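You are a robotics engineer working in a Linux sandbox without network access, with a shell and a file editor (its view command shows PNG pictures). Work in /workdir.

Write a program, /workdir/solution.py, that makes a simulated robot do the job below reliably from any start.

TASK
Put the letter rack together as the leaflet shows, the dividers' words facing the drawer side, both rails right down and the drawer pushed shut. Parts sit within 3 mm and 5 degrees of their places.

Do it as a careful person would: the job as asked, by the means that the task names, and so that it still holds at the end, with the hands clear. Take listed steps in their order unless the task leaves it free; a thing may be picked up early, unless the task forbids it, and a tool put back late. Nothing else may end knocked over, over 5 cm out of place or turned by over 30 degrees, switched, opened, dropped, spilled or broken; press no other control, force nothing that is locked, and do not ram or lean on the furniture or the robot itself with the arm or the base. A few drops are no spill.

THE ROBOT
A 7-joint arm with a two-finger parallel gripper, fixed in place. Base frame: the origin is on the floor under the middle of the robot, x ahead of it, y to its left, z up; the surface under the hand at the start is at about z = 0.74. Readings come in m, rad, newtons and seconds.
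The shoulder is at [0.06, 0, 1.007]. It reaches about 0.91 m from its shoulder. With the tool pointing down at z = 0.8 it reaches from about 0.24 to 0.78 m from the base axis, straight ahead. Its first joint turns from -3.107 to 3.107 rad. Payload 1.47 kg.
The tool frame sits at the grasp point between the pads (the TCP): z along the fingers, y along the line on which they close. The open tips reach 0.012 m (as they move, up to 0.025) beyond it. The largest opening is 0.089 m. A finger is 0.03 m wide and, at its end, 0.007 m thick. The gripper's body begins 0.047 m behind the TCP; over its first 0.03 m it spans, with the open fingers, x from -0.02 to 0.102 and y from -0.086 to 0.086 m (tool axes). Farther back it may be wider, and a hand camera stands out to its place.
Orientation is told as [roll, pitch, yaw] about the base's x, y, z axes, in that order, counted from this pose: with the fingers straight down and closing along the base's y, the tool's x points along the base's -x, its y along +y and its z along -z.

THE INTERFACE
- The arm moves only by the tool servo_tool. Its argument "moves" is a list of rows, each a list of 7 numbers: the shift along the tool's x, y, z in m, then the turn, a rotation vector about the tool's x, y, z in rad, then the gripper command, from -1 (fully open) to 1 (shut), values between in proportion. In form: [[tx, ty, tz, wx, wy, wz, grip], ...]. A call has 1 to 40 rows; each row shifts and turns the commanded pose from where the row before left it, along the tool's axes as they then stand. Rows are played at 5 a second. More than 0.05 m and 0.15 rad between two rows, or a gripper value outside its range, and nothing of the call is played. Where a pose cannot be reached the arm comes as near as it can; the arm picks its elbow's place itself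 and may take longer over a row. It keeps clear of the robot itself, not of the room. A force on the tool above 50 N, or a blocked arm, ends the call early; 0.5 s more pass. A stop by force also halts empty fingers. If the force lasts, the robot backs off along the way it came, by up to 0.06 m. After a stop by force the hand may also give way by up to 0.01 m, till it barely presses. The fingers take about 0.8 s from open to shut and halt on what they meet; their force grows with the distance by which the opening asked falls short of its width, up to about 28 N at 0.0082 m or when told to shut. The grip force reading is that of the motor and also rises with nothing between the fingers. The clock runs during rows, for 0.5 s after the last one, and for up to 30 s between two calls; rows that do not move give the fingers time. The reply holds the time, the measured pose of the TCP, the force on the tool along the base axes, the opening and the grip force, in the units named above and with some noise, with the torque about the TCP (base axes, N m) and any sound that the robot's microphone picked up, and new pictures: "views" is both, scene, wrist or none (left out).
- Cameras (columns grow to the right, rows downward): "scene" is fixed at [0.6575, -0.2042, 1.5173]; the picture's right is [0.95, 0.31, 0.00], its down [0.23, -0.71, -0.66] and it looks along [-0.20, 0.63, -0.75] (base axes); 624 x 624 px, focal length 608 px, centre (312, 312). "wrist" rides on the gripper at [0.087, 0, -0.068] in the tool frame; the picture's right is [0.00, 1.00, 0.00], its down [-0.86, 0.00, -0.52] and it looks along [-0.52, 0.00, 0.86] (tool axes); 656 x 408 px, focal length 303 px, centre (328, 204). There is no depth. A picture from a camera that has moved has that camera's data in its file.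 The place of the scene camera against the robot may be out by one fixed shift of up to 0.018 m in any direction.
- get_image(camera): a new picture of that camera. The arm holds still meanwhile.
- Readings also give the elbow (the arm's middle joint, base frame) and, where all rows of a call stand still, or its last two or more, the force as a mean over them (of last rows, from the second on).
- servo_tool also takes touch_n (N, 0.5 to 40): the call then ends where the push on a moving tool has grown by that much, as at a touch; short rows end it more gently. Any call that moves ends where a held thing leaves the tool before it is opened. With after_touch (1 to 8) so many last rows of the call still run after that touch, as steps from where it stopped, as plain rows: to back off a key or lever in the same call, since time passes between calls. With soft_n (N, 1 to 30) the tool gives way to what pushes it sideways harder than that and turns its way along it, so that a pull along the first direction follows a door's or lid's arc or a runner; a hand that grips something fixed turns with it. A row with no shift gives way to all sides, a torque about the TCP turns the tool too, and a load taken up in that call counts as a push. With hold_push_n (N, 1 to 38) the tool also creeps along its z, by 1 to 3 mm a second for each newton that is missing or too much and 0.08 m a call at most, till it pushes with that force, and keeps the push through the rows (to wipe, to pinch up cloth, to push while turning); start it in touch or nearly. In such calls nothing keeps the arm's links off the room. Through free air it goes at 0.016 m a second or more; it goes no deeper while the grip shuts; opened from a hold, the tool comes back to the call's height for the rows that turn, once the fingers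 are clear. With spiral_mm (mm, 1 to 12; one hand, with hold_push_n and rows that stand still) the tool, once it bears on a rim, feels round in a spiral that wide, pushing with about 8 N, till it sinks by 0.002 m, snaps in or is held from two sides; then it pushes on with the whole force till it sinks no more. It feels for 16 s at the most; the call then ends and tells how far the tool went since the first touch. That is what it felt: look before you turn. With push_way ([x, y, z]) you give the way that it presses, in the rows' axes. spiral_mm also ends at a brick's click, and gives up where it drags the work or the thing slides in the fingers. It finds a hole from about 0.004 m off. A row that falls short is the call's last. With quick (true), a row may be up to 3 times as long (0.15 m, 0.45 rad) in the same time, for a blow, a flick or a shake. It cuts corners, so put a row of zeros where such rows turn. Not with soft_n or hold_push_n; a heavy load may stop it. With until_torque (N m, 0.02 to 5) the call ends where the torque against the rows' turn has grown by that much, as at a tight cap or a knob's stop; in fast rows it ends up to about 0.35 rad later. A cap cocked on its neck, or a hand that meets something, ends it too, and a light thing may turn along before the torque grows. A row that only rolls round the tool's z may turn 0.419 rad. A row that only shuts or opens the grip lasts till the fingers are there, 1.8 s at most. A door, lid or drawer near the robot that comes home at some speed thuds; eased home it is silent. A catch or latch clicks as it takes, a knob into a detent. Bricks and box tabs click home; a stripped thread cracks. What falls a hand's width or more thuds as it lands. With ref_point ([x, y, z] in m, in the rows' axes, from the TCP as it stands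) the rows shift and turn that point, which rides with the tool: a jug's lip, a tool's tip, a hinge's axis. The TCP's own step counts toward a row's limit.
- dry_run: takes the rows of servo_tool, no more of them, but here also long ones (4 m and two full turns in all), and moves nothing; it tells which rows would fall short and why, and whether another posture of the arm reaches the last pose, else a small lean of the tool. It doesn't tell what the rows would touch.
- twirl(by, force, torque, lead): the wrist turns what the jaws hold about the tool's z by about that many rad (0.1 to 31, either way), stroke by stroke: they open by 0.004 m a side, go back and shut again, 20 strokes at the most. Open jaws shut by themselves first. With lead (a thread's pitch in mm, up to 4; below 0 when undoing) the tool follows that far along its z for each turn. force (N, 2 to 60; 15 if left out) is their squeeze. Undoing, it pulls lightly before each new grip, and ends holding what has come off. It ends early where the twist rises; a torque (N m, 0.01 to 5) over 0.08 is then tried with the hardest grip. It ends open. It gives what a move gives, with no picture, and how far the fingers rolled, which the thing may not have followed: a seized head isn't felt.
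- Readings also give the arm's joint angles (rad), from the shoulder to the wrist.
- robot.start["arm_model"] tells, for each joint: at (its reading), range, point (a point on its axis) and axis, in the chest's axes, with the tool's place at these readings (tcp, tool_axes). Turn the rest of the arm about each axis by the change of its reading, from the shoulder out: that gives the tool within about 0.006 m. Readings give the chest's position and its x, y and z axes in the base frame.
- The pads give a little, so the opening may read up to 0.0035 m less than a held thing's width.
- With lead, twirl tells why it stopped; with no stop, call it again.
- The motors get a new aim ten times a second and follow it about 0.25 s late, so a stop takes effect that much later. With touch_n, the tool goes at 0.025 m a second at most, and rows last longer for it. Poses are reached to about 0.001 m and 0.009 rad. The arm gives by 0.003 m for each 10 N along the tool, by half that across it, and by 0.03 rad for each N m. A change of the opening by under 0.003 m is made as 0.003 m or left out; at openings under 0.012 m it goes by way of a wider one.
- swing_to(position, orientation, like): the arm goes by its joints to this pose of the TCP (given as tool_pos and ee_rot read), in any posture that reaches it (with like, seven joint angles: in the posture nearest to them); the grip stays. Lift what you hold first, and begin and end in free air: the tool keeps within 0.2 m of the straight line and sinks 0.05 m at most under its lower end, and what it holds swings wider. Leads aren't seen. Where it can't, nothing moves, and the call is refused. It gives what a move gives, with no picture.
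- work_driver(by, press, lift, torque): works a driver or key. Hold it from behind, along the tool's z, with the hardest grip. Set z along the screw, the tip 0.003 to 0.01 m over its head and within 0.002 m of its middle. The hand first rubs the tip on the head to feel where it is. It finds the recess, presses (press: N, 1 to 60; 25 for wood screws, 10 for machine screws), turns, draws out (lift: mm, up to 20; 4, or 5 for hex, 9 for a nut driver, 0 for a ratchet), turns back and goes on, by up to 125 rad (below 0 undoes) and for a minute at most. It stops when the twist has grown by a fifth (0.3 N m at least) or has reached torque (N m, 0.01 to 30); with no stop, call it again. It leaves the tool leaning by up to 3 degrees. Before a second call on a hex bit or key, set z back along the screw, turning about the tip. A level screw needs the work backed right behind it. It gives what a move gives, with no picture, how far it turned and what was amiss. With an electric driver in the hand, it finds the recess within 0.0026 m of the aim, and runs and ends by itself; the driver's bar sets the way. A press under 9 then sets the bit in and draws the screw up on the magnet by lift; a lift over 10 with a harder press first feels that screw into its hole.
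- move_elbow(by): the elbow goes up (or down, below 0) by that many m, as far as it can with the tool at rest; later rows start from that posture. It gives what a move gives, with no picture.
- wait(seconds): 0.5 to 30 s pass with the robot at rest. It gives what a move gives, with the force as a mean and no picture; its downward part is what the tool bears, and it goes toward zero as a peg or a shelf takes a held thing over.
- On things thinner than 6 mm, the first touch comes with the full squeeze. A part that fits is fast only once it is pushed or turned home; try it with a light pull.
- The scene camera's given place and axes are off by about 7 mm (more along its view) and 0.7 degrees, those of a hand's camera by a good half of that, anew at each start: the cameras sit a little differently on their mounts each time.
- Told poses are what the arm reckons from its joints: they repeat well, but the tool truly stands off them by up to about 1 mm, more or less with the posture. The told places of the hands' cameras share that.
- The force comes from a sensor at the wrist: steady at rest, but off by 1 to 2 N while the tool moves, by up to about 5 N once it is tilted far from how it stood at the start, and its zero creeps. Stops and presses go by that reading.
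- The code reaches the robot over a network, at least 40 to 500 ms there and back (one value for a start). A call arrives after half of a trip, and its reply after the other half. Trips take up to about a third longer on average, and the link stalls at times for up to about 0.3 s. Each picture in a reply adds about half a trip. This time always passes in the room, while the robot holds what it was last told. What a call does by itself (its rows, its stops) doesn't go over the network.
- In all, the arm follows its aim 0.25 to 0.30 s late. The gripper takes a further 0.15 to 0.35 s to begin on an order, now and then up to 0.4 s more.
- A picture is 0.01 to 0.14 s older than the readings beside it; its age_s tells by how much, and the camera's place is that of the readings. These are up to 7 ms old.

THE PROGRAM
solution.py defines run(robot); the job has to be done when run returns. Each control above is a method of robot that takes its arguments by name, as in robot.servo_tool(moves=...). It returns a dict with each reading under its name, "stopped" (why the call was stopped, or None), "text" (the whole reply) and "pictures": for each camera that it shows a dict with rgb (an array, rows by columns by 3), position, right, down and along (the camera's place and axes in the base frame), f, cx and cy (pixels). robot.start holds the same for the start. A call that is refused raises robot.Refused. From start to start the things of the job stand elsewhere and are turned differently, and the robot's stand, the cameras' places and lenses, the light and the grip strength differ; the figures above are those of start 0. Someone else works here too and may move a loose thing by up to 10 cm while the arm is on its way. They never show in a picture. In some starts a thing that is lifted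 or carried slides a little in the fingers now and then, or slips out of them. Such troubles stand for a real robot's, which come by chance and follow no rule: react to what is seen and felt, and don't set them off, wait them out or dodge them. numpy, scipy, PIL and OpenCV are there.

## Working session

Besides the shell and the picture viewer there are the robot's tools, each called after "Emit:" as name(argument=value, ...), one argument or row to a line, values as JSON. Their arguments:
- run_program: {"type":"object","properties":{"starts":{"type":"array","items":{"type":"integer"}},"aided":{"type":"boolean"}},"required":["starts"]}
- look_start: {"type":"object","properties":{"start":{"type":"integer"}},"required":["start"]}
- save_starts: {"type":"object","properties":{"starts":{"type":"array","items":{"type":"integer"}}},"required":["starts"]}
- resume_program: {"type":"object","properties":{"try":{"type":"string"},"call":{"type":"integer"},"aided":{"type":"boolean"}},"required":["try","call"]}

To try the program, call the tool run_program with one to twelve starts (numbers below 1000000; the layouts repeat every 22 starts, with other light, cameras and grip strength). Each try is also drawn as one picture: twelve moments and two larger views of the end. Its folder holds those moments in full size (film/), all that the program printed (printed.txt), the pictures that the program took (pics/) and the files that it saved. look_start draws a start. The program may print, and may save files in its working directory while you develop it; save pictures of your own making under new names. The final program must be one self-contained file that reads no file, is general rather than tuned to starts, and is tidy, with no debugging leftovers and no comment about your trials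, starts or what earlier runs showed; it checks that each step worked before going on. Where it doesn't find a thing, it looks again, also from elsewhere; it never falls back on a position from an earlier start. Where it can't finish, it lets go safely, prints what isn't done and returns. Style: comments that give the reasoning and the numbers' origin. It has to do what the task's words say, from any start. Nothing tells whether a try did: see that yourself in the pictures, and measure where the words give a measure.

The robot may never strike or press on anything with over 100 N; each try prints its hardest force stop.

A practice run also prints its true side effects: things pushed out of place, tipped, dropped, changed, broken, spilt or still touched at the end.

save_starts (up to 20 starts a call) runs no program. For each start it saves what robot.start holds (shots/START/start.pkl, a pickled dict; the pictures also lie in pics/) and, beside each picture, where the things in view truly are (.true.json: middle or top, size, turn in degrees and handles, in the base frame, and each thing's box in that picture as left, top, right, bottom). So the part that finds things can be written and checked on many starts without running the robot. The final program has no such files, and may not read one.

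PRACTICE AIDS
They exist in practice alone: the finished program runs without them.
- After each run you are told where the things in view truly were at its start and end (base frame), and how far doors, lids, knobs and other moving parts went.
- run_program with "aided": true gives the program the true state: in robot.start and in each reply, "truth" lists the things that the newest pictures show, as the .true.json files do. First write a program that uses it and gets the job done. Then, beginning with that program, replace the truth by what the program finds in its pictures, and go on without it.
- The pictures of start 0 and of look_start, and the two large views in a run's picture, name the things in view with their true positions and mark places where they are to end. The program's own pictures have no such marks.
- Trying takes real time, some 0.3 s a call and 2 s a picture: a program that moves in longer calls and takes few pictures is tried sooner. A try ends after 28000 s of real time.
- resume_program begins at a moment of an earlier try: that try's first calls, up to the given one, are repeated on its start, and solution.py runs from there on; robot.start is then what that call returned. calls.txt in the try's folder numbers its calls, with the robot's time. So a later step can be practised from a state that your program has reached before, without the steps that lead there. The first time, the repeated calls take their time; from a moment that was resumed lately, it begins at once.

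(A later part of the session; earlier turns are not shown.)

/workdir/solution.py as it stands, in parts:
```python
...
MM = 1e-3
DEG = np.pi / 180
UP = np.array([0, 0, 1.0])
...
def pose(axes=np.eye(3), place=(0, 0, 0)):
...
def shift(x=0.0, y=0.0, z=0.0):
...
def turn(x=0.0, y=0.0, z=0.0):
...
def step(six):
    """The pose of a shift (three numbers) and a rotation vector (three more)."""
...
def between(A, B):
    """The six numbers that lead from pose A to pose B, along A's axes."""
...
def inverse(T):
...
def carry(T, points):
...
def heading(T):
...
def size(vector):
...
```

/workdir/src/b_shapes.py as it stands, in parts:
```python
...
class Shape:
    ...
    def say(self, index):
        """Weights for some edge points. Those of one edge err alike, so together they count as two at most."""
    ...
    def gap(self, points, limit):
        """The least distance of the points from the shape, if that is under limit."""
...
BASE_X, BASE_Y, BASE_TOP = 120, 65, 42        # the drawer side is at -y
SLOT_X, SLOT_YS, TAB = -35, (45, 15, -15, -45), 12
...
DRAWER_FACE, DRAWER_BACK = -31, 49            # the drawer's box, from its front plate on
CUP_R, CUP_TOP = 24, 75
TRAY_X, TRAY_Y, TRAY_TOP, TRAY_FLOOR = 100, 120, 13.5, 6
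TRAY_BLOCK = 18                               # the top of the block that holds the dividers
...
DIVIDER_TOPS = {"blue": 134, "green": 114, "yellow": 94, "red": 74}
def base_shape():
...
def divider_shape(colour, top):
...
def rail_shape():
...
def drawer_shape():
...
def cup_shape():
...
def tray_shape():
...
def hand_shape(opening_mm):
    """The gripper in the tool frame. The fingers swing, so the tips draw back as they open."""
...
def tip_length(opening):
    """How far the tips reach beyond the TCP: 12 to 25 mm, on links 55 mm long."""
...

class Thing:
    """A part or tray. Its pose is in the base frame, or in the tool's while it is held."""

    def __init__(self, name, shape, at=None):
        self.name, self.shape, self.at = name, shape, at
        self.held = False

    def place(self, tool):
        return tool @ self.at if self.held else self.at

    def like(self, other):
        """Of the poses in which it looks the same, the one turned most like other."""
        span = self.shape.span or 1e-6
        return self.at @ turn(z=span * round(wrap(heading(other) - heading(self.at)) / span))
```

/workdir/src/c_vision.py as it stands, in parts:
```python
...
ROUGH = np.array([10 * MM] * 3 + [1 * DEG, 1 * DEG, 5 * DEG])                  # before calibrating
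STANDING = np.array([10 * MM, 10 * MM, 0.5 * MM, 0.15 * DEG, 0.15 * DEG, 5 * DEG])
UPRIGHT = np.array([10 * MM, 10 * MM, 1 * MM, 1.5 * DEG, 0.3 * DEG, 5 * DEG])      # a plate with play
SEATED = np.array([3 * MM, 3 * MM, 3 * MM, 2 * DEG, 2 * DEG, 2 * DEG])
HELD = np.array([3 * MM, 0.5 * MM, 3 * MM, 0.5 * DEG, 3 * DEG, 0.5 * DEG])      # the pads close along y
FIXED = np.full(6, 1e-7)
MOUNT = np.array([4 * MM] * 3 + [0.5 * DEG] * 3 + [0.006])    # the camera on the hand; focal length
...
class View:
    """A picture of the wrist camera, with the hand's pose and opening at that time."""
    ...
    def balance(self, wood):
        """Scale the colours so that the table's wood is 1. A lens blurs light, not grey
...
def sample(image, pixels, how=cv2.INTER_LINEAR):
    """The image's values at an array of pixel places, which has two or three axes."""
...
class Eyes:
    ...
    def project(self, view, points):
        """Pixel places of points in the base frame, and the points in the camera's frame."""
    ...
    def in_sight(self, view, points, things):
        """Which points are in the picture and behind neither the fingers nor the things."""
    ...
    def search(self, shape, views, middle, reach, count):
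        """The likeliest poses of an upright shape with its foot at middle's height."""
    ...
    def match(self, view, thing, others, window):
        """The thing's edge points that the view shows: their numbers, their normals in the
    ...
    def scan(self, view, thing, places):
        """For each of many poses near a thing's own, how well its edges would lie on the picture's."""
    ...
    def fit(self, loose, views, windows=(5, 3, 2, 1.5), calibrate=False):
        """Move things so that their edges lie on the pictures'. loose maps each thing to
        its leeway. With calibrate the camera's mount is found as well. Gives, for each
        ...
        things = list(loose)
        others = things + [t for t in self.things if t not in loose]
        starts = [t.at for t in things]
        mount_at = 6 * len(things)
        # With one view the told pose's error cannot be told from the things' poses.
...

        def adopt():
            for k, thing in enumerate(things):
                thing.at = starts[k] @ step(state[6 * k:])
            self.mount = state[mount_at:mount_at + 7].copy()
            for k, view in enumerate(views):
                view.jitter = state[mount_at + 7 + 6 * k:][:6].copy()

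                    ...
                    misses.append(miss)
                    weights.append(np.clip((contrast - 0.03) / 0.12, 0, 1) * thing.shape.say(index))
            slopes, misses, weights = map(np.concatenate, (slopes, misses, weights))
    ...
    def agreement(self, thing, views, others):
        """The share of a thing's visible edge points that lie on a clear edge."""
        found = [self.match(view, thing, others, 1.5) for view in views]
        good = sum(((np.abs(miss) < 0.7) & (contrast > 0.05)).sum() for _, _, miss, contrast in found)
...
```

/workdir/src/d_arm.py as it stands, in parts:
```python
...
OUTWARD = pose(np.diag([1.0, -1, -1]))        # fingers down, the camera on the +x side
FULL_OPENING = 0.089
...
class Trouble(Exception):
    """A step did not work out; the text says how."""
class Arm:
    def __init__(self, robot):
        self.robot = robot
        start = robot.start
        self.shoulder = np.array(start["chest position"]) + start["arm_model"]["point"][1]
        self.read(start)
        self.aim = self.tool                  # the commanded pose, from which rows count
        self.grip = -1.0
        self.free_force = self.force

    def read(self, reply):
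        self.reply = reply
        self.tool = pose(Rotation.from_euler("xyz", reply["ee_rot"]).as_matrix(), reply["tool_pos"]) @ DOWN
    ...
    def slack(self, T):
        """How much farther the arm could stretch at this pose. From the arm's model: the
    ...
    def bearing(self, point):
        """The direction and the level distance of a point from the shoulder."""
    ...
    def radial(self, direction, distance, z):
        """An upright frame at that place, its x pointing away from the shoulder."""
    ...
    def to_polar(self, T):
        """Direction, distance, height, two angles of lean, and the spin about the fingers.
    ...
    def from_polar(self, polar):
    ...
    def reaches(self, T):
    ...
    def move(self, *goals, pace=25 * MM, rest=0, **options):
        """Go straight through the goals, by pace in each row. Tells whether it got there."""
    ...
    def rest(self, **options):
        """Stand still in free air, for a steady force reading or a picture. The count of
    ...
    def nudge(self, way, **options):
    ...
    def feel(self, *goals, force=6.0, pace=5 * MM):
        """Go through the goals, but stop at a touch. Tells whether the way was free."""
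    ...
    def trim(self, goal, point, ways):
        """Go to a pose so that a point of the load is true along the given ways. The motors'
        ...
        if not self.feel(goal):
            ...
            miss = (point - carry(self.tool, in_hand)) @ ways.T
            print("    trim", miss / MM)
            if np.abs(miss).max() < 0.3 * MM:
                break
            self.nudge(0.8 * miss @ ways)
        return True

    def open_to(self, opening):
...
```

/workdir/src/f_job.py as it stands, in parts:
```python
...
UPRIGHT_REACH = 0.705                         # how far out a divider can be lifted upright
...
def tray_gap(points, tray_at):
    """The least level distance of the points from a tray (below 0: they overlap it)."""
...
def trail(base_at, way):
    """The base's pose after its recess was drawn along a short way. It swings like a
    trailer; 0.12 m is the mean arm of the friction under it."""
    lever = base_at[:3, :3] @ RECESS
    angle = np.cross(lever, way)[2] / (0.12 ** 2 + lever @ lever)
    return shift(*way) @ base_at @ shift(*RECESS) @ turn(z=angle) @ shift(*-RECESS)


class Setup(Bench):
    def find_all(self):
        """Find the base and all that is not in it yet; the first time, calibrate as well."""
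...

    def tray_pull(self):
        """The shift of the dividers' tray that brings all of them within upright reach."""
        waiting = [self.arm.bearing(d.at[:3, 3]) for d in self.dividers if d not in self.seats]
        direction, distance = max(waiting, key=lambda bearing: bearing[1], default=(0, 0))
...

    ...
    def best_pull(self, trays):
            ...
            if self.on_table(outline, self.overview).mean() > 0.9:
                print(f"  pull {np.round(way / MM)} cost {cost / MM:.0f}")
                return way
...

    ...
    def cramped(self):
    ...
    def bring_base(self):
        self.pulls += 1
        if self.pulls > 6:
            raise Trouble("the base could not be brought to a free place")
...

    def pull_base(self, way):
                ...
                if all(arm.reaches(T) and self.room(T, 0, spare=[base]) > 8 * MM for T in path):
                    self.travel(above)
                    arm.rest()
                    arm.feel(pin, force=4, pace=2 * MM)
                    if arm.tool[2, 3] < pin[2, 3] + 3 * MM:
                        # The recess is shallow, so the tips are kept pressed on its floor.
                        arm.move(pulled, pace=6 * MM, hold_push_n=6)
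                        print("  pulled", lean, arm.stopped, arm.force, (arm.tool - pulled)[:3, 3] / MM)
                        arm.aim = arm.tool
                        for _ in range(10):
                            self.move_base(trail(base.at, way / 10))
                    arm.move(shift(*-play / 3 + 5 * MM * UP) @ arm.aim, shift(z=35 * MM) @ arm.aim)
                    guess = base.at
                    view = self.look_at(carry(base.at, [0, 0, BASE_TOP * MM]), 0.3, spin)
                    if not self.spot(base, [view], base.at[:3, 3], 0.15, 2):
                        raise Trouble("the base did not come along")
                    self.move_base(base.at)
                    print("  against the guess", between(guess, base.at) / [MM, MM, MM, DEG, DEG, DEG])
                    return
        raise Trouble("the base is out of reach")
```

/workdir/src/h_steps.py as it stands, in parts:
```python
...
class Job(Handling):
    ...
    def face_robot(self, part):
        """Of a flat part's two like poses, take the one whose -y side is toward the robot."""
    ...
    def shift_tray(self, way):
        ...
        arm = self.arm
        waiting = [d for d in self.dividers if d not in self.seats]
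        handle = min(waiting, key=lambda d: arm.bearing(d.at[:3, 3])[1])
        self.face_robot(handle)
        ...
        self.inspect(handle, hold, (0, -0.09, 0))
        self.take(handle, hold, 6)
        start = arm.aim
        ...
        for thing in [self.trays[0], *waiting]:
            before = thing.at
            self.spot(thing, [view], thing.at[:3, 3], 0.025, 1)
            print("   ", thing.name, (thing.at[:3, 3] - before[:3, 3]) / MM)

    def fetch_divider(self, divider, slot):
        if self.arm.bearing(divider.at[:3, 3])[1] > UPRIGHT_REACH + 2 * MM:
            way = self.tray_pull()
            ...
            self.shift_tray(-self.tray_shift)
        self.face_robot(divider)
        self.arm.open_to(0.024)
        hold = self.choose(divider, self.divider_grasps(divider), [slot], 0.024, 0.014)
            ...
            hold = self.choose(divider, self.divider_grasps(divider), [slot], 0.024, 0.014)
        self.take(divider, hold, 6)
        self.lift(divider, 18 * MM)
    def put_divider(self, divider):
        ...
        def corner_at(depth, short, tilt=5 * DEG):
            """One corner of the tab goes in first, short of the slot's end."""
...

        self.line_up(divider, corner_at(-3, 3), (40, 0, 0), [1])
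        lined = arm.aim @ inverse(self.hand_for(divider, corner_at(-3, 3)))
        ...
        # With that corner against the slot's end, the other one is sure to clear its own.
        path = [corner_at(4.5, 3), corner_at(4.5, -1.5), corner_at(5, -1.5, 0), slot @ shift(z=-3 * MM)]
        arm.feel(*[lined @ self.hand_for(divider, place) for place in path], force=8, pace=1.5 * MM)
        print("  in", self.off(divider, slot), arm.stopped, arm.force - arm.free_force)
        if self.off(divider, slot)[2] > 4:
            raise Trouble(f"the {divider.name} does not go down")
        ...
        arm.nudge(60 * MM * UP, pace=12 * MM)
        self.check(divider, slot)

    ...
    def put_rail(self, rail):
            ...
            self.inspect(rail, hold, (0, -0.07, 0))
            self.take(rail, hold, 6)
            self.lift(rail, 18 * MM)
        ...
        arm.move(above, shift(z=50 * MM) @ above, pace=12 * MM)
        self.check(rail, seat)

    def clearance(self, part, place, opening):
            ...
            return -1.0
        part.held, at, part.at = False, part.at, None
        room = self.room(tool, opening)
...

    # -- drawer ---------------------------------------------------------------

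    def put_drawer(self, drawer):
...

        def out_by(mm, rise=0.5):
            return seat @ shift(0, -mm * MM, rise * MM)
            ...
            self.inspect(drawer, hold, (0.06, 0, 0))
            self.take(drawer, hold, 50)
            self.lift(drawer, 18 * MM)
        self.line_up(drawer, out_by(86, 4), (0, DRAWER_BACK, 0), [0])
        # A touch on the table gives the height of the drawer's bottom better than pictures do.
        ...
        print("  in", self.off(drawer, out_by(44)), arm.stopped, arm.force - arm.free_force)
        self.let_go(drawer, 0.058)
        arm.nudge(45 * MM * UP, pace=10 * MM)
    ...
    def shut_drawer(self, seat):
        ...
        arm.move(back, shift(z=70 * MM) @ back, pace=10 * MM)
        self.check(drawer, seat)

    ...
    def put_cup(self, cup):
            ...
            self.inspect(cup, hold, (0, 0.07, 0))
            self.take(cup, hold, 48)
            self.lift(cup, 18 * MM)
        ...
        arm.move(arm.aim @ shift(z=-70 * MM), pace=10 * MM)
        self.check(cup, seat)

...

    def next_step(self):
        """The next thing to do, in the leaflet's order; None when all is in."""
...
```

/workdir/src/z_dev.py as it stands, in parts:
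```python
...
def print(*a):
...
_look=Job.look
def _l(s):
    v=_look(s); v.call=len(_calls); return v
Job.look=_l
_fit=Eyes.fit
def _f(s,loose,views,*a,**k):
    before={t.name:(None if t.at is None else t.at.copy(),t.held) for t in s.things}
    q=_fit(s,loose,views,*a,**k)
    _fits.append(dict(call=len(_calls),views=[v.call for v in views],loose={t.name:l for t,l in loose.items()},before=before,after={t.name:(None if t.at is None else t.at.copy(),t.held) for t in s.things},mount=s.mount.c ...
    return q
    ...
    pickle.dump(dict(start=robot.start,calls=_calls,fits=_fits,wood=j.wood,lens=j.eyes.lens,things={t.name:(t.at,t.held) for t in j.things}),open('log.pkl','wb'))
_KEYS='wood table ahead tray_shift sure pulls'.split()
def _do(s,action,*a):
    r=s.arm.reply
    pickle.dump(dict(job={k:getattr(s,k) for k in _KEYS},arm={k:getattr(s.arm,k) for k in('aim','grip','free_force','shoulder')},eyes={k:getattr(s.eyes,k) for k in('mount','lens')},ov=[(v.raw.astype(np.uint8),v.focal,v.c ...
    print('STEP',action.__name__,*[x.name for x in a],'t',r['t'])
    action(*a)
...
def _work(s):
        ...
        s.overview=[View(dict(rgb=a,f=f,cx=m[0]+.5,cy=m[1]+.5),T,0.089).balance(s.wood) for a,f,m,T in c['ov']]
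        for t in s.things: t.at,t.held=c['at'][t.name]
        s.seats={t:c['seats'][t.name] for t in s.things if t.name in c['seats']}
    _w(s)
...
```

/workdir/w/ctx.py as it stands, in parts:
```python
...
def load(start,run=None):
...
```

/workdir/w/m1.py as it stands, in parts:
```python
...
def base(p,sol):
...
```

View /workdir/w/o.png

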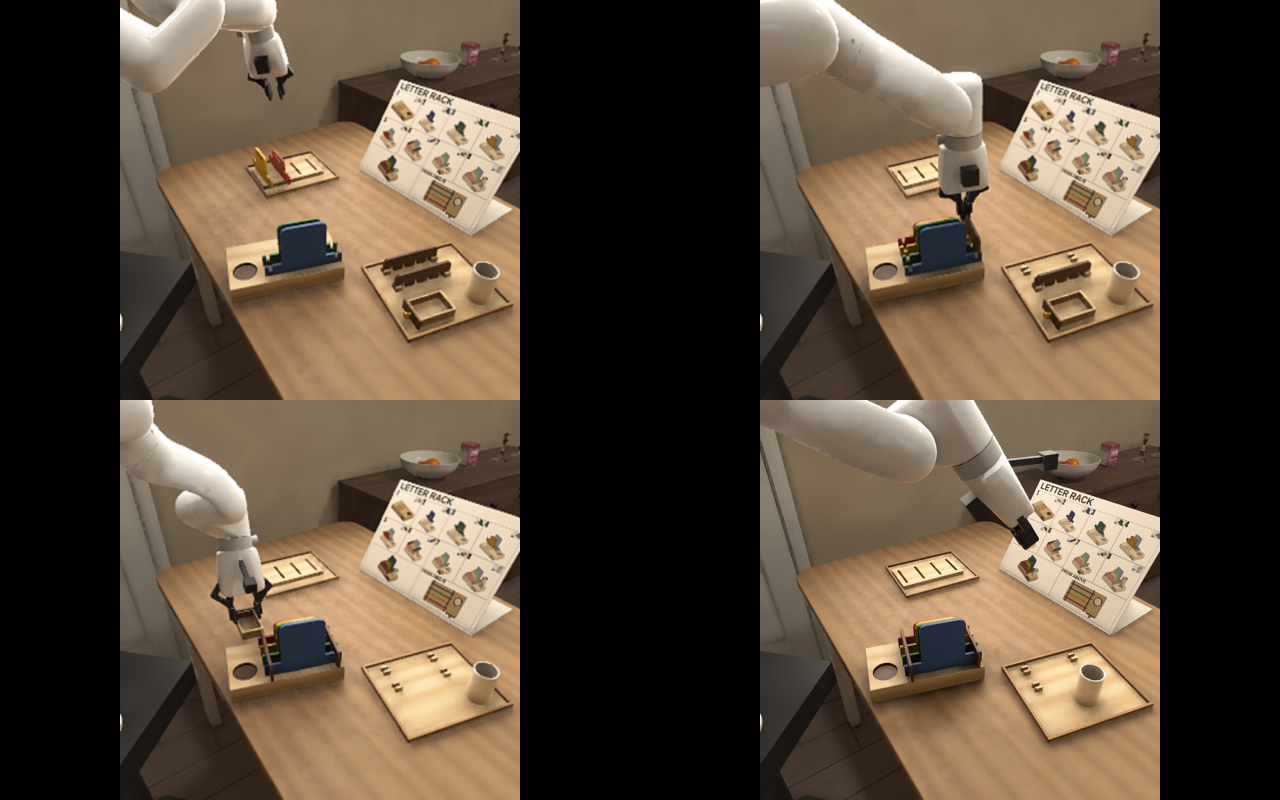

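```bash
cd /workdir && grep -v ' spot \| trim ' runs/012_start34/dev.txt | cut -c1-190 | head -150
```

```text
  0 STEP find_all t 0.0
 12   calibrate 0.95 [-3.3 -2.6 -3.9 -3.6 -2.3 -2.2 -0.7] table 0.7389
 12 STEP bring_base t 38.8
 12   pull [-159. -193.    0.] cost 121
 18   pulled 0.0 None [7.7 6.9 7.2] [3.004 3.791 0.846]
 21   against the guess [  4.445 -17.063   0.256   0.029  -0.001   9.331]
 21 STEP bring_base t 87.8
 21   pull [ -39. -206.    0.] cost 6
 26   pulled 0.0 stopped in row 24: the force on the tool passed its limit at 50 N (the readings are from after the stop); the commanded pose is now the measured one [2.9 3.7 0. ] [20.565 94
 29   against the guess [-62.821 -57.845   0.007   0.013  -0.026 -10.503]
 29 STEP bring_base t 109.2
 29   pull [-28. -75.   0.] cost 2
 34   pulled 0.0 None [ 2.6  8.1 11.2] [4.664 6.111 0.653]
 37   against the guess [-8.762 -2.181 -0.028  0.027  0.026  2.384]
 37 STEP put_divider blue divider t 130.1
 38   room 5.0 [ 0.    -0.     1.018] [ 0.    -0.     1.018] [-0.     0.001 -0.032]
 42   inspect blue divider 0.79 [-0.037 -0.314 -0.303 -0.179  0.078 -0.112]
 42   words 0.98 seen 1.00
 44   took blue divider: opening 6.0 [ 0.15  0.14 -0.05]
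 47   sight [0.87 0.98] part [-0.144  0.3   -0.362 -0.033  0.131 -0.071] base [-0.207  0.325  0.212 -0.004  0.037  0.093]
 49   sight [0.85 0.96] part [-0.342  0.075 -2.057  0.061  0.624  0.038] base [-0.001  0.063  0.133 -0.003  0.064 -0.012]
 56   in [-0.122  0.26  -1.272  0.03   0.122  0.018] None [-0.87 -0.77  3.99]
 59   CHECK blue divider [0.78 0.97] [ 0.53  -0.396  0.58  -0.054 -0.503 -0.202]
 59 STEP put_divider green divider t 194.7
 59   room 5.0 [-0.001  0.     0.92 ]
 64   inspect yellow divider 0.91 [-0.29  -0.115 -0.728 -0.124  0.239 -0.042]
 66   took yellow divider: opening 6.0 [0.04 0.13 0.06]
 67   tray shifted [-17.507 -42.986   0.   ] None [1.1 2.9 0.5] [0.15, -0.08, 0.1] 0.006
 71     divider tray [-1.866 -4.282 -0.007]
 71     green divider [-0.746  3.905 -0.111]
 71     yellow divider [-0.453  0.838  0.002]
 71     red divider [-3.72   6.603  0.023]
 72   room 4.0 [0.002 0.    1.059] [0.002 0.    1.059] [ 0.    -0.002 -0.1  ]
 76   inspect green divider 0.81 [ 0.028  0.135 -0.162  0.076  0.034 -0.049]
 76   words 0.70 seen 1.00
 78   took green divider: opening 6.0 [0.03 0.15 0.05]
 81   sight [0.92 0.91] part [-0.147  0.237 -0.335 -0.073  0.147 -0.127] base [-0.127  0.468  0.15  -0.     0.039  0.023]
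 83   sight [0.88 0.87] part [-0.67  -0.108 -2.502 -0.002  0.961 -0.096] base [ 0.03   0.122  0.193 -0.016 -0.006 -0.017]
 90   in [-0.013  0.316 -1.802 -0.022  0.394 -0.081] None [0.56 0.17 2.07]
 93   CHECK green divider [0.81 0.95] [-0.793  0.773  0.61   0.282  0.011  0.041]
 93 STEP put_divider yellow divider t 286.2
 93   room 5.0 [0.006 0.004 0.907]
 98   inspect yellow divider 0.90 [0.01  1.235 0.479 0.282 0.    0.248]
100   took yellow divider: opening 6.0 [0.17 0.22 0.1 ]
101   tray shifted [17.507 42.986 -0.   ] None [-1.1 -2.7  1.4] [-0.17, 0.13, -0.05] 0.006
105     divider tray [ 0.443 -4.747 -0.003]
105     yellow divider [-1.809 -1.235 -0.157]
105     red divider [ 3.575 -8.459  0.085]
106   room 4.0 [0.005 0.003 0.914] [0.005 0.003 0.914] [ 0.    -0.003 -0.168]
110   inspect yellow divider 0.90 [0.359 0.61  0.664 0.202 0.009 0.355]
110   words 0.67 seen 1.00
112   took yellow divider: opening 6.0 [-0.09  0.01  0.  ]
115   sight [0.84 0.9 ] part [-0.775  0.046 -1.298 -0.104  0.916 -0.269] base [-0.59   0.082  0.039  0.006  0.021 -0.095]
117   sight [0.83 0.9 ] part [ 0.055  0.006 -0.018 -0.02  -0.025  0.023] base [ 0.025  0.02   0.17  -0.003  0.023  0.122]
120   in [-0.255  0.176 -0.829  0.086  0.318  0.086] None [-1.65 -1.23  5.34]
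123   CHECK yellow divider [0.95 0.85] [-0.133 -0.232  0.629 -0.117 -0.097  0.312]
123 STEP put_divider red divider t 372.0
124   room 4.0 [0.002 0.004 0.97 ] [0.002 0.004 0.97 ] [-0.001 -0.005 -0.235]
128   inspect red divider 0.78 [ 0.151 -0.227  0.157  0.19   0.098 -0.046]
128   words 1.14 seen 1.00
130   took red divider: opening 6.0 [-0.01 -0.03 -0.1 ]
133   sight [0.78 0.86] part [-0.033 -0.226  0.043 -0.301 -0.023 -0.389] base [ 0.034  0.026  0.424  0.024 -0.054  0.047]
135   sight [0.71 0.82] part [-0.372 -0.217 -0.168  0.177  0.311 -0.231] base [-0.292  0.007 -0.028 -0.011  0.045  0.014]
142     left 3.4 push 2.6 slide [0. 0. 0.] [-0.16 -0.04  2.62]
143     left 3.4 push 2.8 slide (0, 2, 0) [-0.49  1.21  2.84]
144     left 3.4 push -0.1 slide (0, -2, 0) [ 0.02  0.17 -0.06]
145     left 2.4 push -0.0 slide (0, -2, 0) [ 0.08  0.13 -0.03]
146     left 1.4 push -0.0 slide (0, -2, 0) [ 0.08  0.09 -0.04]
147     left 0.4 push -0.1 slide (0, -2, 0) [ 0.02  0.13 -0.06]
148     left 0.0 push -0.0 slide (0, -2, 0) [ 0.05  0.2  -0.02]
149   in [ 0.092 -0.553  0.098 -0.221  0.105 -0.192] None [-3.31 -0.43  7.08]
152   CHECK red divider [0.89 0.73] [-0.068 -0.151 -0.019 -0.101 -0.266  0.351]
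152 STEP put_rail first rail t 447.3
152   room 3.0 [-0.019 -0.004  0.085] [-0.019 -0.004  0.085] [-0.001 -0.004  1.385]
157   inspect first rail 0.81 [-0.232  0.749  0.471  1.267  0.209 -0.239]
159   took first rail: opening 6.0 [ 0.04 -0.09 -0.04]
162   sight [0.71 0.81] part [ 1.698 -0.151 -1.718  0.546 -2.386  0.02 ] base [ 0.058 -1.3    0.19  -0.032 -0.076  0.147]
164   sight [0.71 0.72] part [-0.981 -0.036  0.258 -0.071  0.758 -0.024] base [ 0.381  0.002  0.324 -0.022 -0.054  0.102]
170   in [-0.503 -0.071  0.472 -0.308  0.221  0.071] None [ 0.14 -0.05  0.57]
174   pressed -0.4822834482889107 None [-0.56  0.55  5.57]
176   CHECK first rail [0.75 0.68] [ 0.016 -1.394  0.216 -0.305 -0.065  0.256]
176 STEP put_rail second rail t 508.7
176   room 3.0 [-0.015 -0.003  0.153] [-0.015 -0.003  0.153] [ 0.001 -0.003  1.314]
181   inspect second rail 0.78 [-0.61   0.556  0.139  1.257  0.275  0.003]
183   took second rail: opening 6.0 [ 0.02 -0.02 -0.14]
186   sight [0.62 0.47] part [ 1.954  0.156 -0.32   0.273 -2.655 -0.36 ] base [-0.556  0.528 -0.012  0.036 -0.046 -0.162]
188   sight [0.55 0.56] part [ 0.36  -0.428 -0.718 -0.4   -0.626 -0.109] base [ 0.458 -0.049 -0.181  0.055 -0.07   0.037]
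190   in [ 0.751 -0.17  -0.086  0.045  0.13   0.124] None [ 0.02 -0.05  0.08]
194   pressed 0.10947701980742863 stopped in row 16: the force on the tool changed by as much as was asked; the commanded pose now lies on the row's line, as far along as the tool got [-0.18
196   CHECK second rail [0.62 0.52] [ 0.538  0.778 -0.026 -0.007  0.305 -0.325]
196 STEP put_drawer drawer t 582.7
196   room 3.9 [ 0.1   -0.334  0.289] [ 0.1   -0.334  0.289] [-0.314  0.154 -2.025]
201   inspect drawer 0.89 [-0.423  0.017  0.387  0.021  0.013  0.295]
203   took drawer: opening 49.9 [0.13 0.11 0.  ]
207   sight [0.75 0.91] part [ 0.401 -0.053  0.298  0.651  0.148 -0.071] base [ 0.165  0.453  0.216 -0.017  0.005  0.162]
209   sight [0.7  0.88] part [ 0.001 -0.331 -0.409 -0.591  0.04   0.175] base [ 0.471 -0.065  0.061 -0.014  0.    -0.087]
215   table touch [-0.041  0.419 -0.568  0.07   0.196 -0.137] stopped in row 15: the force on the tool changed by as much as was asked; the commanded pose now lies on the row's line, as far 
218     left 4.1 push 2.0 slide [0. 0. 0.] [-1.    1.78  2.1 ]
219     left 4.1 push 1.0 slide (0, 0, 1.5) [ 0.19  1.23 -0.69]
220     left 3.1 push 0.6 slide (0, 0, 1.5) [-0.37  0.48 -0.29]
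221     left 2.1 push -0.0 slide (0, 0, 1.5) [ 0.03 -0.01 -0.22]
222     left 1.1 push -0.1 slide (0, 0, 1.5) [ 0.23  0.03 -0.27]
223     left 0.1 push 0.1 slide (0, 0, 1.5) [ 0.62  0.45 -0.27]
224     left 0.0 push -0.1 slide (0, 0, 1.5) [ 0.9   0.39 -0.16]
224   entered [-0.127  0.05   0.631  0.07   0.196 -0.08 ] [ 0.9   0.39 -0.16]
225   in [-0.983 -8.426  1.029  0.07   0.088 -0.119] stopped in row 13: the force on the tool changed by as much as was asked; the commanded pose now lies on the row's line, as far along as 
227   room 5.0 [-0.     0.    -2.008]
230   shut [-0.811 -0.401  1.941 -0.006  0.008 -0.185] stopped in row 33: the force on the tool changed by as much as was asked; the commanded pose now lies on the row's line, as far along a
232   CHECK drawer [0.62 0.81] [-0.001  0.762 -0.599 -0.139 -0.025 -0.208]
232 STEP put_cup pen cup t 689.7
232   room 5.0 [-0.    -0.262  0.   ] [-0.    -0.262  0.   ] [ 0.006 -0.262  0.025]
237   inspect pen cup 0.89 [-0.794 -0.295  1.585 -0.071  0.057 -1.992]
239   took pen cup: opening 47.3 [-0.06  0.09 -0.03]
241 TROUBLE the hand was stopped on its way (stopped in row 6: the held thing left the tool; the commanded pose is now the measured one)
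242 STEP find_all t 722.5
248 TROUBLE the base is not to be seen
250 STEP find_all t 769.5
256 TROUBLE the base is not to be seen
256 Not done: the base is not to be seen
256 real 675 cpu 43 sim 784
```

```bash
cd /workdir && ls runs/012_start34 | grep -v check_; cat runs/012_start34/printed.txt | tail -5; sed -n 20,30p runs/012_start34/calls.txt | cut -c1-200; cd w; python calls.py 34 23 28 j; python - <<'E'
from ctx import *
L,J,view,state=load(34)
print(L['calls'][25][2]['text'])
print(L['calls'][25][1]['moves'][:2],len(L['calls'][25][1]['moves']))
E
```

```text
calls.txt
dev.txt
film
film.png
log.pkl
pics
printed.txt
solution.py
20 86.5 s servo_tool
21 87.8 s servo_tool
22 89.8 s servo_tool
23 92.8 s servo_tool
24 94.1 s servo_tool
25 97.8 s servo_tool
26 103.4 s servo_tool
27 104.9 s servo_tool
28 107.9 s servo_tool
29 109.2 s servo_tool
30 111.5 s servo_tool
23 servo 10 t93 [343.5 358.9 820.6] [-0.008 -0.003 -0.67 ] o0.0 F [-0.2 -0.1  0. ] T [0.0, -0.03, 0.0] [ 0.14  0.27  0.78  2.26 -0.29  0.72 -1.35] 
24 servo 2 t94 [343.5 358.7 820.8] [-0.009 -0.004 -0.672] o0.0 F [-0.1  0.  -0.1] T [-0.02, -0.01, 0.0] [ 0.13  0.27  0.78  2.26 -0.29  0.72 -1.36] 
25 servo 12 t98 [346.4 359.8 799.6] [-0.003  0.004 -0.67 ] o0.0 F [-0.3 -0.4  0.9] T [-0.02, -0.02, -0.01] [ 0.16  0.33  0.74  2.26 -0.35  0.67 -1.32] stopped in row 12: the force on the tool changed b
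26 servo 37 t103 [326.7 237.  799.9] [ 0.016  0.    -0.669] o3.6 F [2.9 3.7 0. ] T [0.19, 0.01, -0.03] [-0.06 -0.07  0.8   2.66  0.11  0.52 -1.83] stopped in row 24: the force on the tool passed it
27 servo 3 t105 [325.4 237.1 834.5] [ 0.012  0.002 -0.668] o0.0 F [ 0.   0.1 -0.1] T [-0.01, 0.0, 0.0] [-0.01 -0.21  0.76  2.64  0.24  0.66 -1.92] 
28 servo 10 t108 [353.  243.6 985.4] [-0.002 -0.002 -0.99 ] o0.0 F [0.2 0.3 0.1] T [-0.04, 0.02, 0.0] [-0.06 -0.4   0.66  2.29  0.26  1.18 -1.68] 
t: 103.4
tool_pos: [0.3267, 0.237, 0.7999]
ee_rot: [0.016, 0.0, -0.669]
wrist_force: [2.9, 3.7, 0.0]
wrist_torque: [0.19, 0.01, -0.03]
opening: 0.0036
finger_force: 0.2
joint angles: [-0.058, -0.073, 0.798, 2.665, 0.113, 0.515, -1.831]
elbow: [0.0769, 0.0369, 1.3019]
joints allow a turn about the tool's z of: [5.236, -1.222]
chest position: [0.0, 0.0001, 1.0071]
chest axes: [[1.0, 0.0, -0.0002], [0.0, 1.0, -0.0001], [0.0002, 0.0001, 1.0]]
stops so far: 1, the hardest at 50 N
stopped in row 24: the force on the tool passed its limit at 50 N (the readings are from after the stop); the commanded pose is now the measured one
[[-0.0028101817599744602, -0.005300172818412718, 1.9295993377799192e-05, -3.5464688109074078e-06, 1.578418513070363e-06, 4.0461912331348327e-07, 1.0], [-0.0028101839349643637, -0.005300171749750449, 1.9272760837574232e-05, -3.546468810907384e-06, 1.5784185130703352e-06, 4.0461912316410424e-07, 1.0]] 37
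```

View /workdir/runs/012_start34/film/03_103s.png

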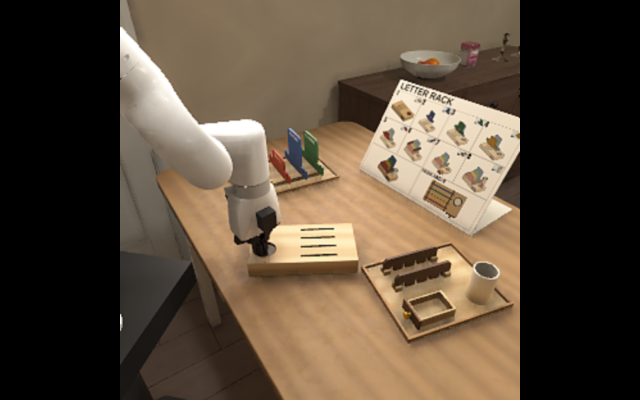

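```bash
cd /workdir && ls runs | head -50 | tr '\n' ' '; cd w; python - <<'E'
from lib import *
np.set_printoptions(linewidth=200,suppress=True,precision=2)
for d in sorted(glob.glob('/workdir/runs/009*')+glob.glob('/workdir/runs/01*')):
    try: L=pickle.load(open(d+'/log.pkl','rb'))
    except Exception as e: print(d,e); continue
    calls=L['calls'] if isinstance(L,dict) else L[1]
    for i,(n,k,r) in enumerate(calls,1):
        if 'limit at' in (r.get('stopped') or ''):
            for j in (i-2,i-1,i):
                if j<len(calls):
                    q=calls[j][2]; print(d[-12:],j+1,np.array(q['tool_pos']),q['ee_rot'],q['opening'],q['wrist_force'],np.array(q['joint angles']),{a:b for a,b in calls[j][1].items() if a!='moves'},[l for l in q['text'].split('\n') if 'stop' in l])
E
```

```text
003_start16 004_start4 005_start19 006_start4 007_start22 007_start23 007_start24 007_start25 007_start26 007_start27 007_start28 007_start29 007_start30 007_start31 007_start32 008_start33 008_start34 008_start35 008_start36 008_start37 008_start38 008_start39 008_start40 008_start41 008_start42 008_start43 009_start29 009_start34 010_start26 010_start34 011_start26 011_start34 012_start26 012_start27 012_start34 /009_start29 36 [0.49 0.2  0.8 ] [-0.004, -0.002, 1.717] 0.0651 [-5.1, 0.9, 5.1] [ 0.7   0.29 -0.26  2.24  0.13  0.63  1.77] {} []
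/009_start29 37 [0.48 0.18 0.79] [0.0, 0.002, 2.023] 0.068 [-0.4, -0.2, -0.4] [ 0.64  0.25 -0.24  2.29  0.1   0.61  1.45] {} ['stops so far: 1, the hardest at 50 N', 'stopped in row 14: the force on the tool passed its limit at 50 N (the readings are from after the stop); the commanded pose is now the measured one']
/009_start29 38 [0.48 0.18 0.79] [0.0, 0.002, 2.023] 0.0775 [0.1, 0.5, -0.4] [ 0.65  0.25 -0.24  2.29  0.1   0.61  1.45] {} ['stops so far: 1, the hardest at 50 N']
/012_start34 25 [0.35 0.36 0.8 ] [-0.003, 0.004, -0.67] 0.0 [-0.3, -0.4, 0.9] [ 0.16  0.33  0.74  2.26 -0.35  0.67 -1.32] {'touch_n': 4} ["stopped in row 12: the force on the tool changed by as much as was asked; the commanded pose now lies on the row's line, as far along as the tool got"]
/012_start34 26 [0.33 0.24 0.8 ] [0.016, 0.0, -0.669] 0.0036 [2.9, 3.7, 0.0] [-0.06 -0.07  0.8   2.67  0.11  0.52 -1.83] {'hold_push_n': 6} ['stops so far: 1, the hardest at 50 N', 'stopped in row 24: the force on the tool passed its limit at 50 N (the readings are from after the stop); the commanded pose is now the measured one']
/012_start34 27 [0.33 0.24 0.83] [0.012, 0.002, -0.668] 0.0 [0.0, 0.1, -0.1] [-0.01 -0.21  0.76  2.63  0.24  0.66 -1.92] {} ['stops so far: 1, the hardest at 50 N']
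```

```bash
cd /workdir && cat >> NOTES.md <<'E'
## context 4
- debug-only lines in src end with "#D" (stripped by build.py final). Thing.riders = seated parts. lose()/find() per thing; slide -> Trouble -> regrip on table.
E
cat > build.py <<'E'
import glob,sys
final='final' in sys.argv
pat='[a-y]' if final else '[a-z]'
src=''.join(open(f).read() for f in sorted(glob.glob(f'/workdir/src/{pat}_*.py')))
if final: src=''.join(l for l in src.splitlines(True) if not l.rstrip().endswith('#D'))
open('/workdir/solution.py','w').write(src)
compile(src,'solution.py','exec')
E
python - <<'E'
import re
p='/workdir/src/b_shapes.py'; s=open(p).read()
a=s.index('class Thing:'); b=s.index('    def place(self, tool):')
s=s[:a]+'''class Thing:
    """A part or tray. Its pose is in the base frame, or in the tool's while it is held."""

    def __init__(self, name, shape, width=None):
        self.name, self.shape = name, shape
        self.width = width                    # between the fingers, in mm
        self.riders = {}                      # the parts that are in it, with their poses on it
        self.at = None                        # None while it has to be looked for ...
        self.last = None                      # ... round this point
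        self.held = False

    @property
    def at(self):
        return self._at

    @at.setter
    def at(self, T):
        self._at = T
        for part, seat in self.riders.items():
            part.at = None if T is None else T @ seat

'''+s[b:]
open(p,'w').write(s)

p='/workdir/src/c_vision.py'; s=open(p).read()
s=s.replace('''                for k, thing in enumerate(things):
                    index, normals, miss, contrast = self.match(view, thing, others, window)
                    own, place = thing.shape.points[index], thing.place(view.tool)
''','''                for k, thing, body, seat in bodies:
                    index, normals, miss, contrast = self.match(view, body, others, window)
                    own, place = carry(seat, body.shape.points[index]), thing.place(view.tool)
''')
s=s.replace("np.clip((contrast - 0.03) / 0.12, 0, 1) * thing.shape.say(index))","np.clip((contrast - 0.03) / 0.12, 0, 1) * body.shape.say(index))")
s=s.replace('''        starts = [t.at for t in things]
''','''        bodies = [(k, thing, body, seat) for k, thing in enumerate(things)
                  for body, seat in [(thing, np.eye(4)), *thing.riders.items()]]
        starts = [t.at for t in things]
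''')
s=s.replace("found = [self.match(view, thing, others, 1.5) for view in views]","found = [self.match(view, body, others, 1.5) for view in views for body in (thing, *thing.riders)]")
s=s.replace('''HELD = np.array([3 * MM, 0.5 * MM, 3 * MM, 0.5 * DEG, 3 * DEG, 0.5 * DEG])      # the pads close along y
''','''HELD = np.array([0.2 * MM, 0.5 * MM, 0.2 * MM, 0.5 * DEG, 0.15 * DEG, 0.5 * DEG])  # the pads close along y
''')
open(p,'w').write(s)
E
cat > src/e_bench.py <<'E'


# ----------------------------------------------------------------------------
# The bench: what stands where, how to find it, and how to get round it.
# ----------------------------------------------------------------------------

TABLE = 0.74                                  # the table's height, as the task gives it
RACK_TOP = 0.175                              # the tallest divider ends 164 mm above it


class Bench:
    def __init__(self, robot):
        self.arm = Arm(robot)
        self.eyes = Eyes(robot.start["pictures"]["wrist"], self.arm.tool)
        self.wood = None
        self.table = TABLE
        # The scene camera is aimed at the work, which tells where to look first.
        scene = robot.start["pictures"]["scene"]
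        way = np.array(scene["along"])
        self.ahead = self.arm.bearing(scene["position"] + way * (TABLE - scene["position"][2]) / way[2])[0]
        self.middle = self.arm.radial(self.ahead, 0.55, TABLE)[:3, 3]

        rail, tray = rail_shape(), tray_shape()
        self.base = Thing("base", base_shape())
        self.dividers = [Thing(f"{colour} divider", divider_shape(colour, top), 6)
                         for colour, top in DIVIDER_TOPS.items()]
        self.rails = [Thing("first rail", rail, 6), Thing("second rail", rail, 6)]
        self.drawer = Thing("drawer", drawer_shape(), 50)
        self.cup = Thing("pen cup", cup_shape(), 2 * CUP_R)
        self.trays = [Thing("divider tray", tray), Thing("fittings tray", tray)]
        self.parts = [*self.dividers, *self.rails, self.drawer, self.cup]         # in the leaflet's order
        self.things = self.eyes.things = [self.base, *self.trays, *self.parts]
        self.seats = self.base.riders
        self.overview = []                    # the first pictures, which show where the table is bare
        self.bumped = False                   # whether the hand met something that it did not expect

    @property
    def load(self):
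        return next((part for part in self.parts if part.held), None)

    def lose(self, thing):
        """Note that a thing has to be looked for, round the place where it was."""
        if thing.at is not None:
            thing.last = thing.place(self.arm.tool)[:3, 3]
        thing.at, thing.held = None, False

    # -- getting about --------------------------------------------------------

    def room(self, tool, opening, spare=(), limit=20 * MM):
        """The least gap between the hand with its load and all else but the spared things."""
        moving = [(tool, hand_shape(round(opening / MM)))]
        moving += [(tool @ t.at, t.shape) for t in self.things if t.held and t not in spare]
        fixed = [t for t in self.things if t.at is not None and not t.held and t not in spare]
        for place, shape in moving:
            limit = min(limit, carry(place, shape.skin)[:, 2].min() - self.table)
            for thing in fixed:
                relative = inverse(thing.at) @ place
                limit = thing.shape.gap(carry(relative, shape.skin), limit)
                limit = shape.gap(carry(inverse(relative), thing.shape.skin), limit)
        return limit

    def lowest(self, tool):
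        """The height over the table of the lowest point of the hand and its load."""
        shapes = [(tool, hand_shape(0))] + [(tool @ t.at, t.shape) for t in self.things if t.held]
        return min(carry(place, shape.skin)[:, 2].min() for place, shape in shapes) - self.table

    def routes(self, start, end, levels):
        """Ways between two polar poses: at each level direct, or round a corner."""
        for level in levels:
            up, down = self.raised(start, max(level, start[2])), self.raised(end, max(level, end[2]))
            for turning, drawing in ((0.5, 0.5), (0.7, 0), (1, 0), (0.3, 1), (0, 1)):
                corner = up + (down - up) * [turning, drawing, 1, 0.5, 0.5, drawing]
                stops = [start, up, self.raised(corner, max(up[2], down[2])), down, end]
                path = []
                for a, b in zip(stops, stops[1:]):
                    # Rows of 25 mm or 0.12 rad at most, the arc round the shoulder included.
                    count = int(np.ceil(size((b - a) * [0.7, 1, 1, 0.25, 0.25, 0.22]) / 0.025))
                    path += [self.arm.from_polar(a + (b - a) * (k + 1) / count) for k in range(count)]
                yield path

    def travel(self, goal):
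        """Go to a pose through free air. Things may have been moved unseen, so the empty
        hand goes far only above everything, and a load goes slowly, feeling its way."""
        arm = self.arm
        change = between(arm.aim, goal)
        level = min(arm.aim[2, 3], goal[2, 3])
        if not self.load and (size(change[:3]) > 0.13 or size(change[3:]) > 0.5):
            level = max(T[2, 3] + RACK_TOP - self.lowest(T) for T in (arm.aim, goal))
        needed = min(12 * MM, *(self.room(T, arm.opening) - 1 * MM for T in (arm.aim, goal)))
        for path in self.routes(arm.to_polar(arm.aim), arm.to_polar(goal), level + np.arange(0, 0.25, 0.03)):
            if all(arm.slack(T) > 2 * MM and self.room(T, arm.opening) >= needed for T in path):
                if not (arm.feel(*path, pace=35 * MM) if self.load else arm.move(*path, pace=35 * MM)):
                    self.bumped = "left the tool" not in arm.stopped
                    raise Trouble(f"the hand was stopped on its way ({arm.stopped})")
                return
        raise Trouble("there is no free way for the hand")

    def within_reach(self, T):
        polar = self.arm.to_polar(T)
        return self.arm.from_polar(self.raised(polar, polar[2]))

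    def raised(self, polar, z):
        """The same polar pose at another height, drawn in until it is within reach."""
        polar = np.r_[polar[:2], z, polar[3:]]
        while self.arm.slack(self.arm.from_polar(polar)) < 6 * MM and polar[1] > 0.3:
            polar[1] -= 5 * MM
        return polar

    # -- looking --------------------------------------------------------------

    def look(self):
        self.arm.rest(views="wrist")
        view = View(self.arm.reply["pictures"]["wrist"], self.arm.tool, self.arm.opening)
        return view if self.wood is None else view.balance(self.wood)

    def look_at(self, point, distance, spin=0.0, lean=0.0):
        """A picture with the point a little above its middle, clear of the fingers.
        The fingers lean outward by lean, or by as much more as the reach demands."""
        direction, out = self.arm.bearing(point)
        in_hand = carry(self.eyes.lens, [0, -0.1 * distance, distance])
        for extra in np.arange(0, 0.9, 0.05):
            goal = self.arm.from_polar([direction, out, point[2], 0, -lean - extra, spin]) @ shift(*-in_hand)
            if self.arm.slack(goal) > 20 * MM:
                break
        # A long load may hang down among the things.
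        self.travel(self.within_reach(shift(z=max(0, RACK_TOP - self.lowest(goal))) @ goal))
        return self.look()

    def look_round(self, point, distance, spins):
        """Pictures of a point from several sides, beginning with the nearest."""
        spin = self.arm.to_polar(self.arm.aim)[5]
        return [self.look_at(point, distance, each) for each in sorted(spins, reverse=bool(spin > 0))]

    def survey(self, distance=0.68):
        """Three pictures of the table, side by side, from high enough to clear all on it."""
        start = self.arm.bearing(self.arm.tool[:3, 3])[0]
        views = []
        for offset in sorted((-0.5, 0.0, 0.5), reverse=bool(start > self.ahead)):
            point = self.arm.radial(self.ahead + offset, distance, self.table)[:3, 3]
            views.append(self.look_at(point, 0.44, lean=0.6))
        if self.wood is None:
            # The middle rows of these pictures show mostly bare table.
            self.wood = np.median(np.concatenate([v.raw[200:300, 220:440].reshape(-1, 3) for v in views]), 0)
        return [view.balance(self.wood) for view in views]

    def footings(self, thing):
        """The heights (mm) at which a thing may stand, its usual one first."""
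        if thing not in self.parts:
            return [0]
        return [TRAY_FLOOR + (thing in self.dividers), 0, TRAY_BLOCK, BASE_TOP - TAB, BASE_TOP]

    def leeway(self, thing):
        return UPRIGHT if thing in self.dividers + self.rails else STANDING

    def spot(self, thing, views, middle, reach, footings=None, tries=3, leeway=None):
        """Search the views for a thing that stands round middle. Tells whether it was found."""
        before, thing.at = thing.at, None
        twins = [t for t in self.things if t.shape is thing.shape and t.at is not None and not t.held]
        found = []
        for footing in footings or self.footings(thing):
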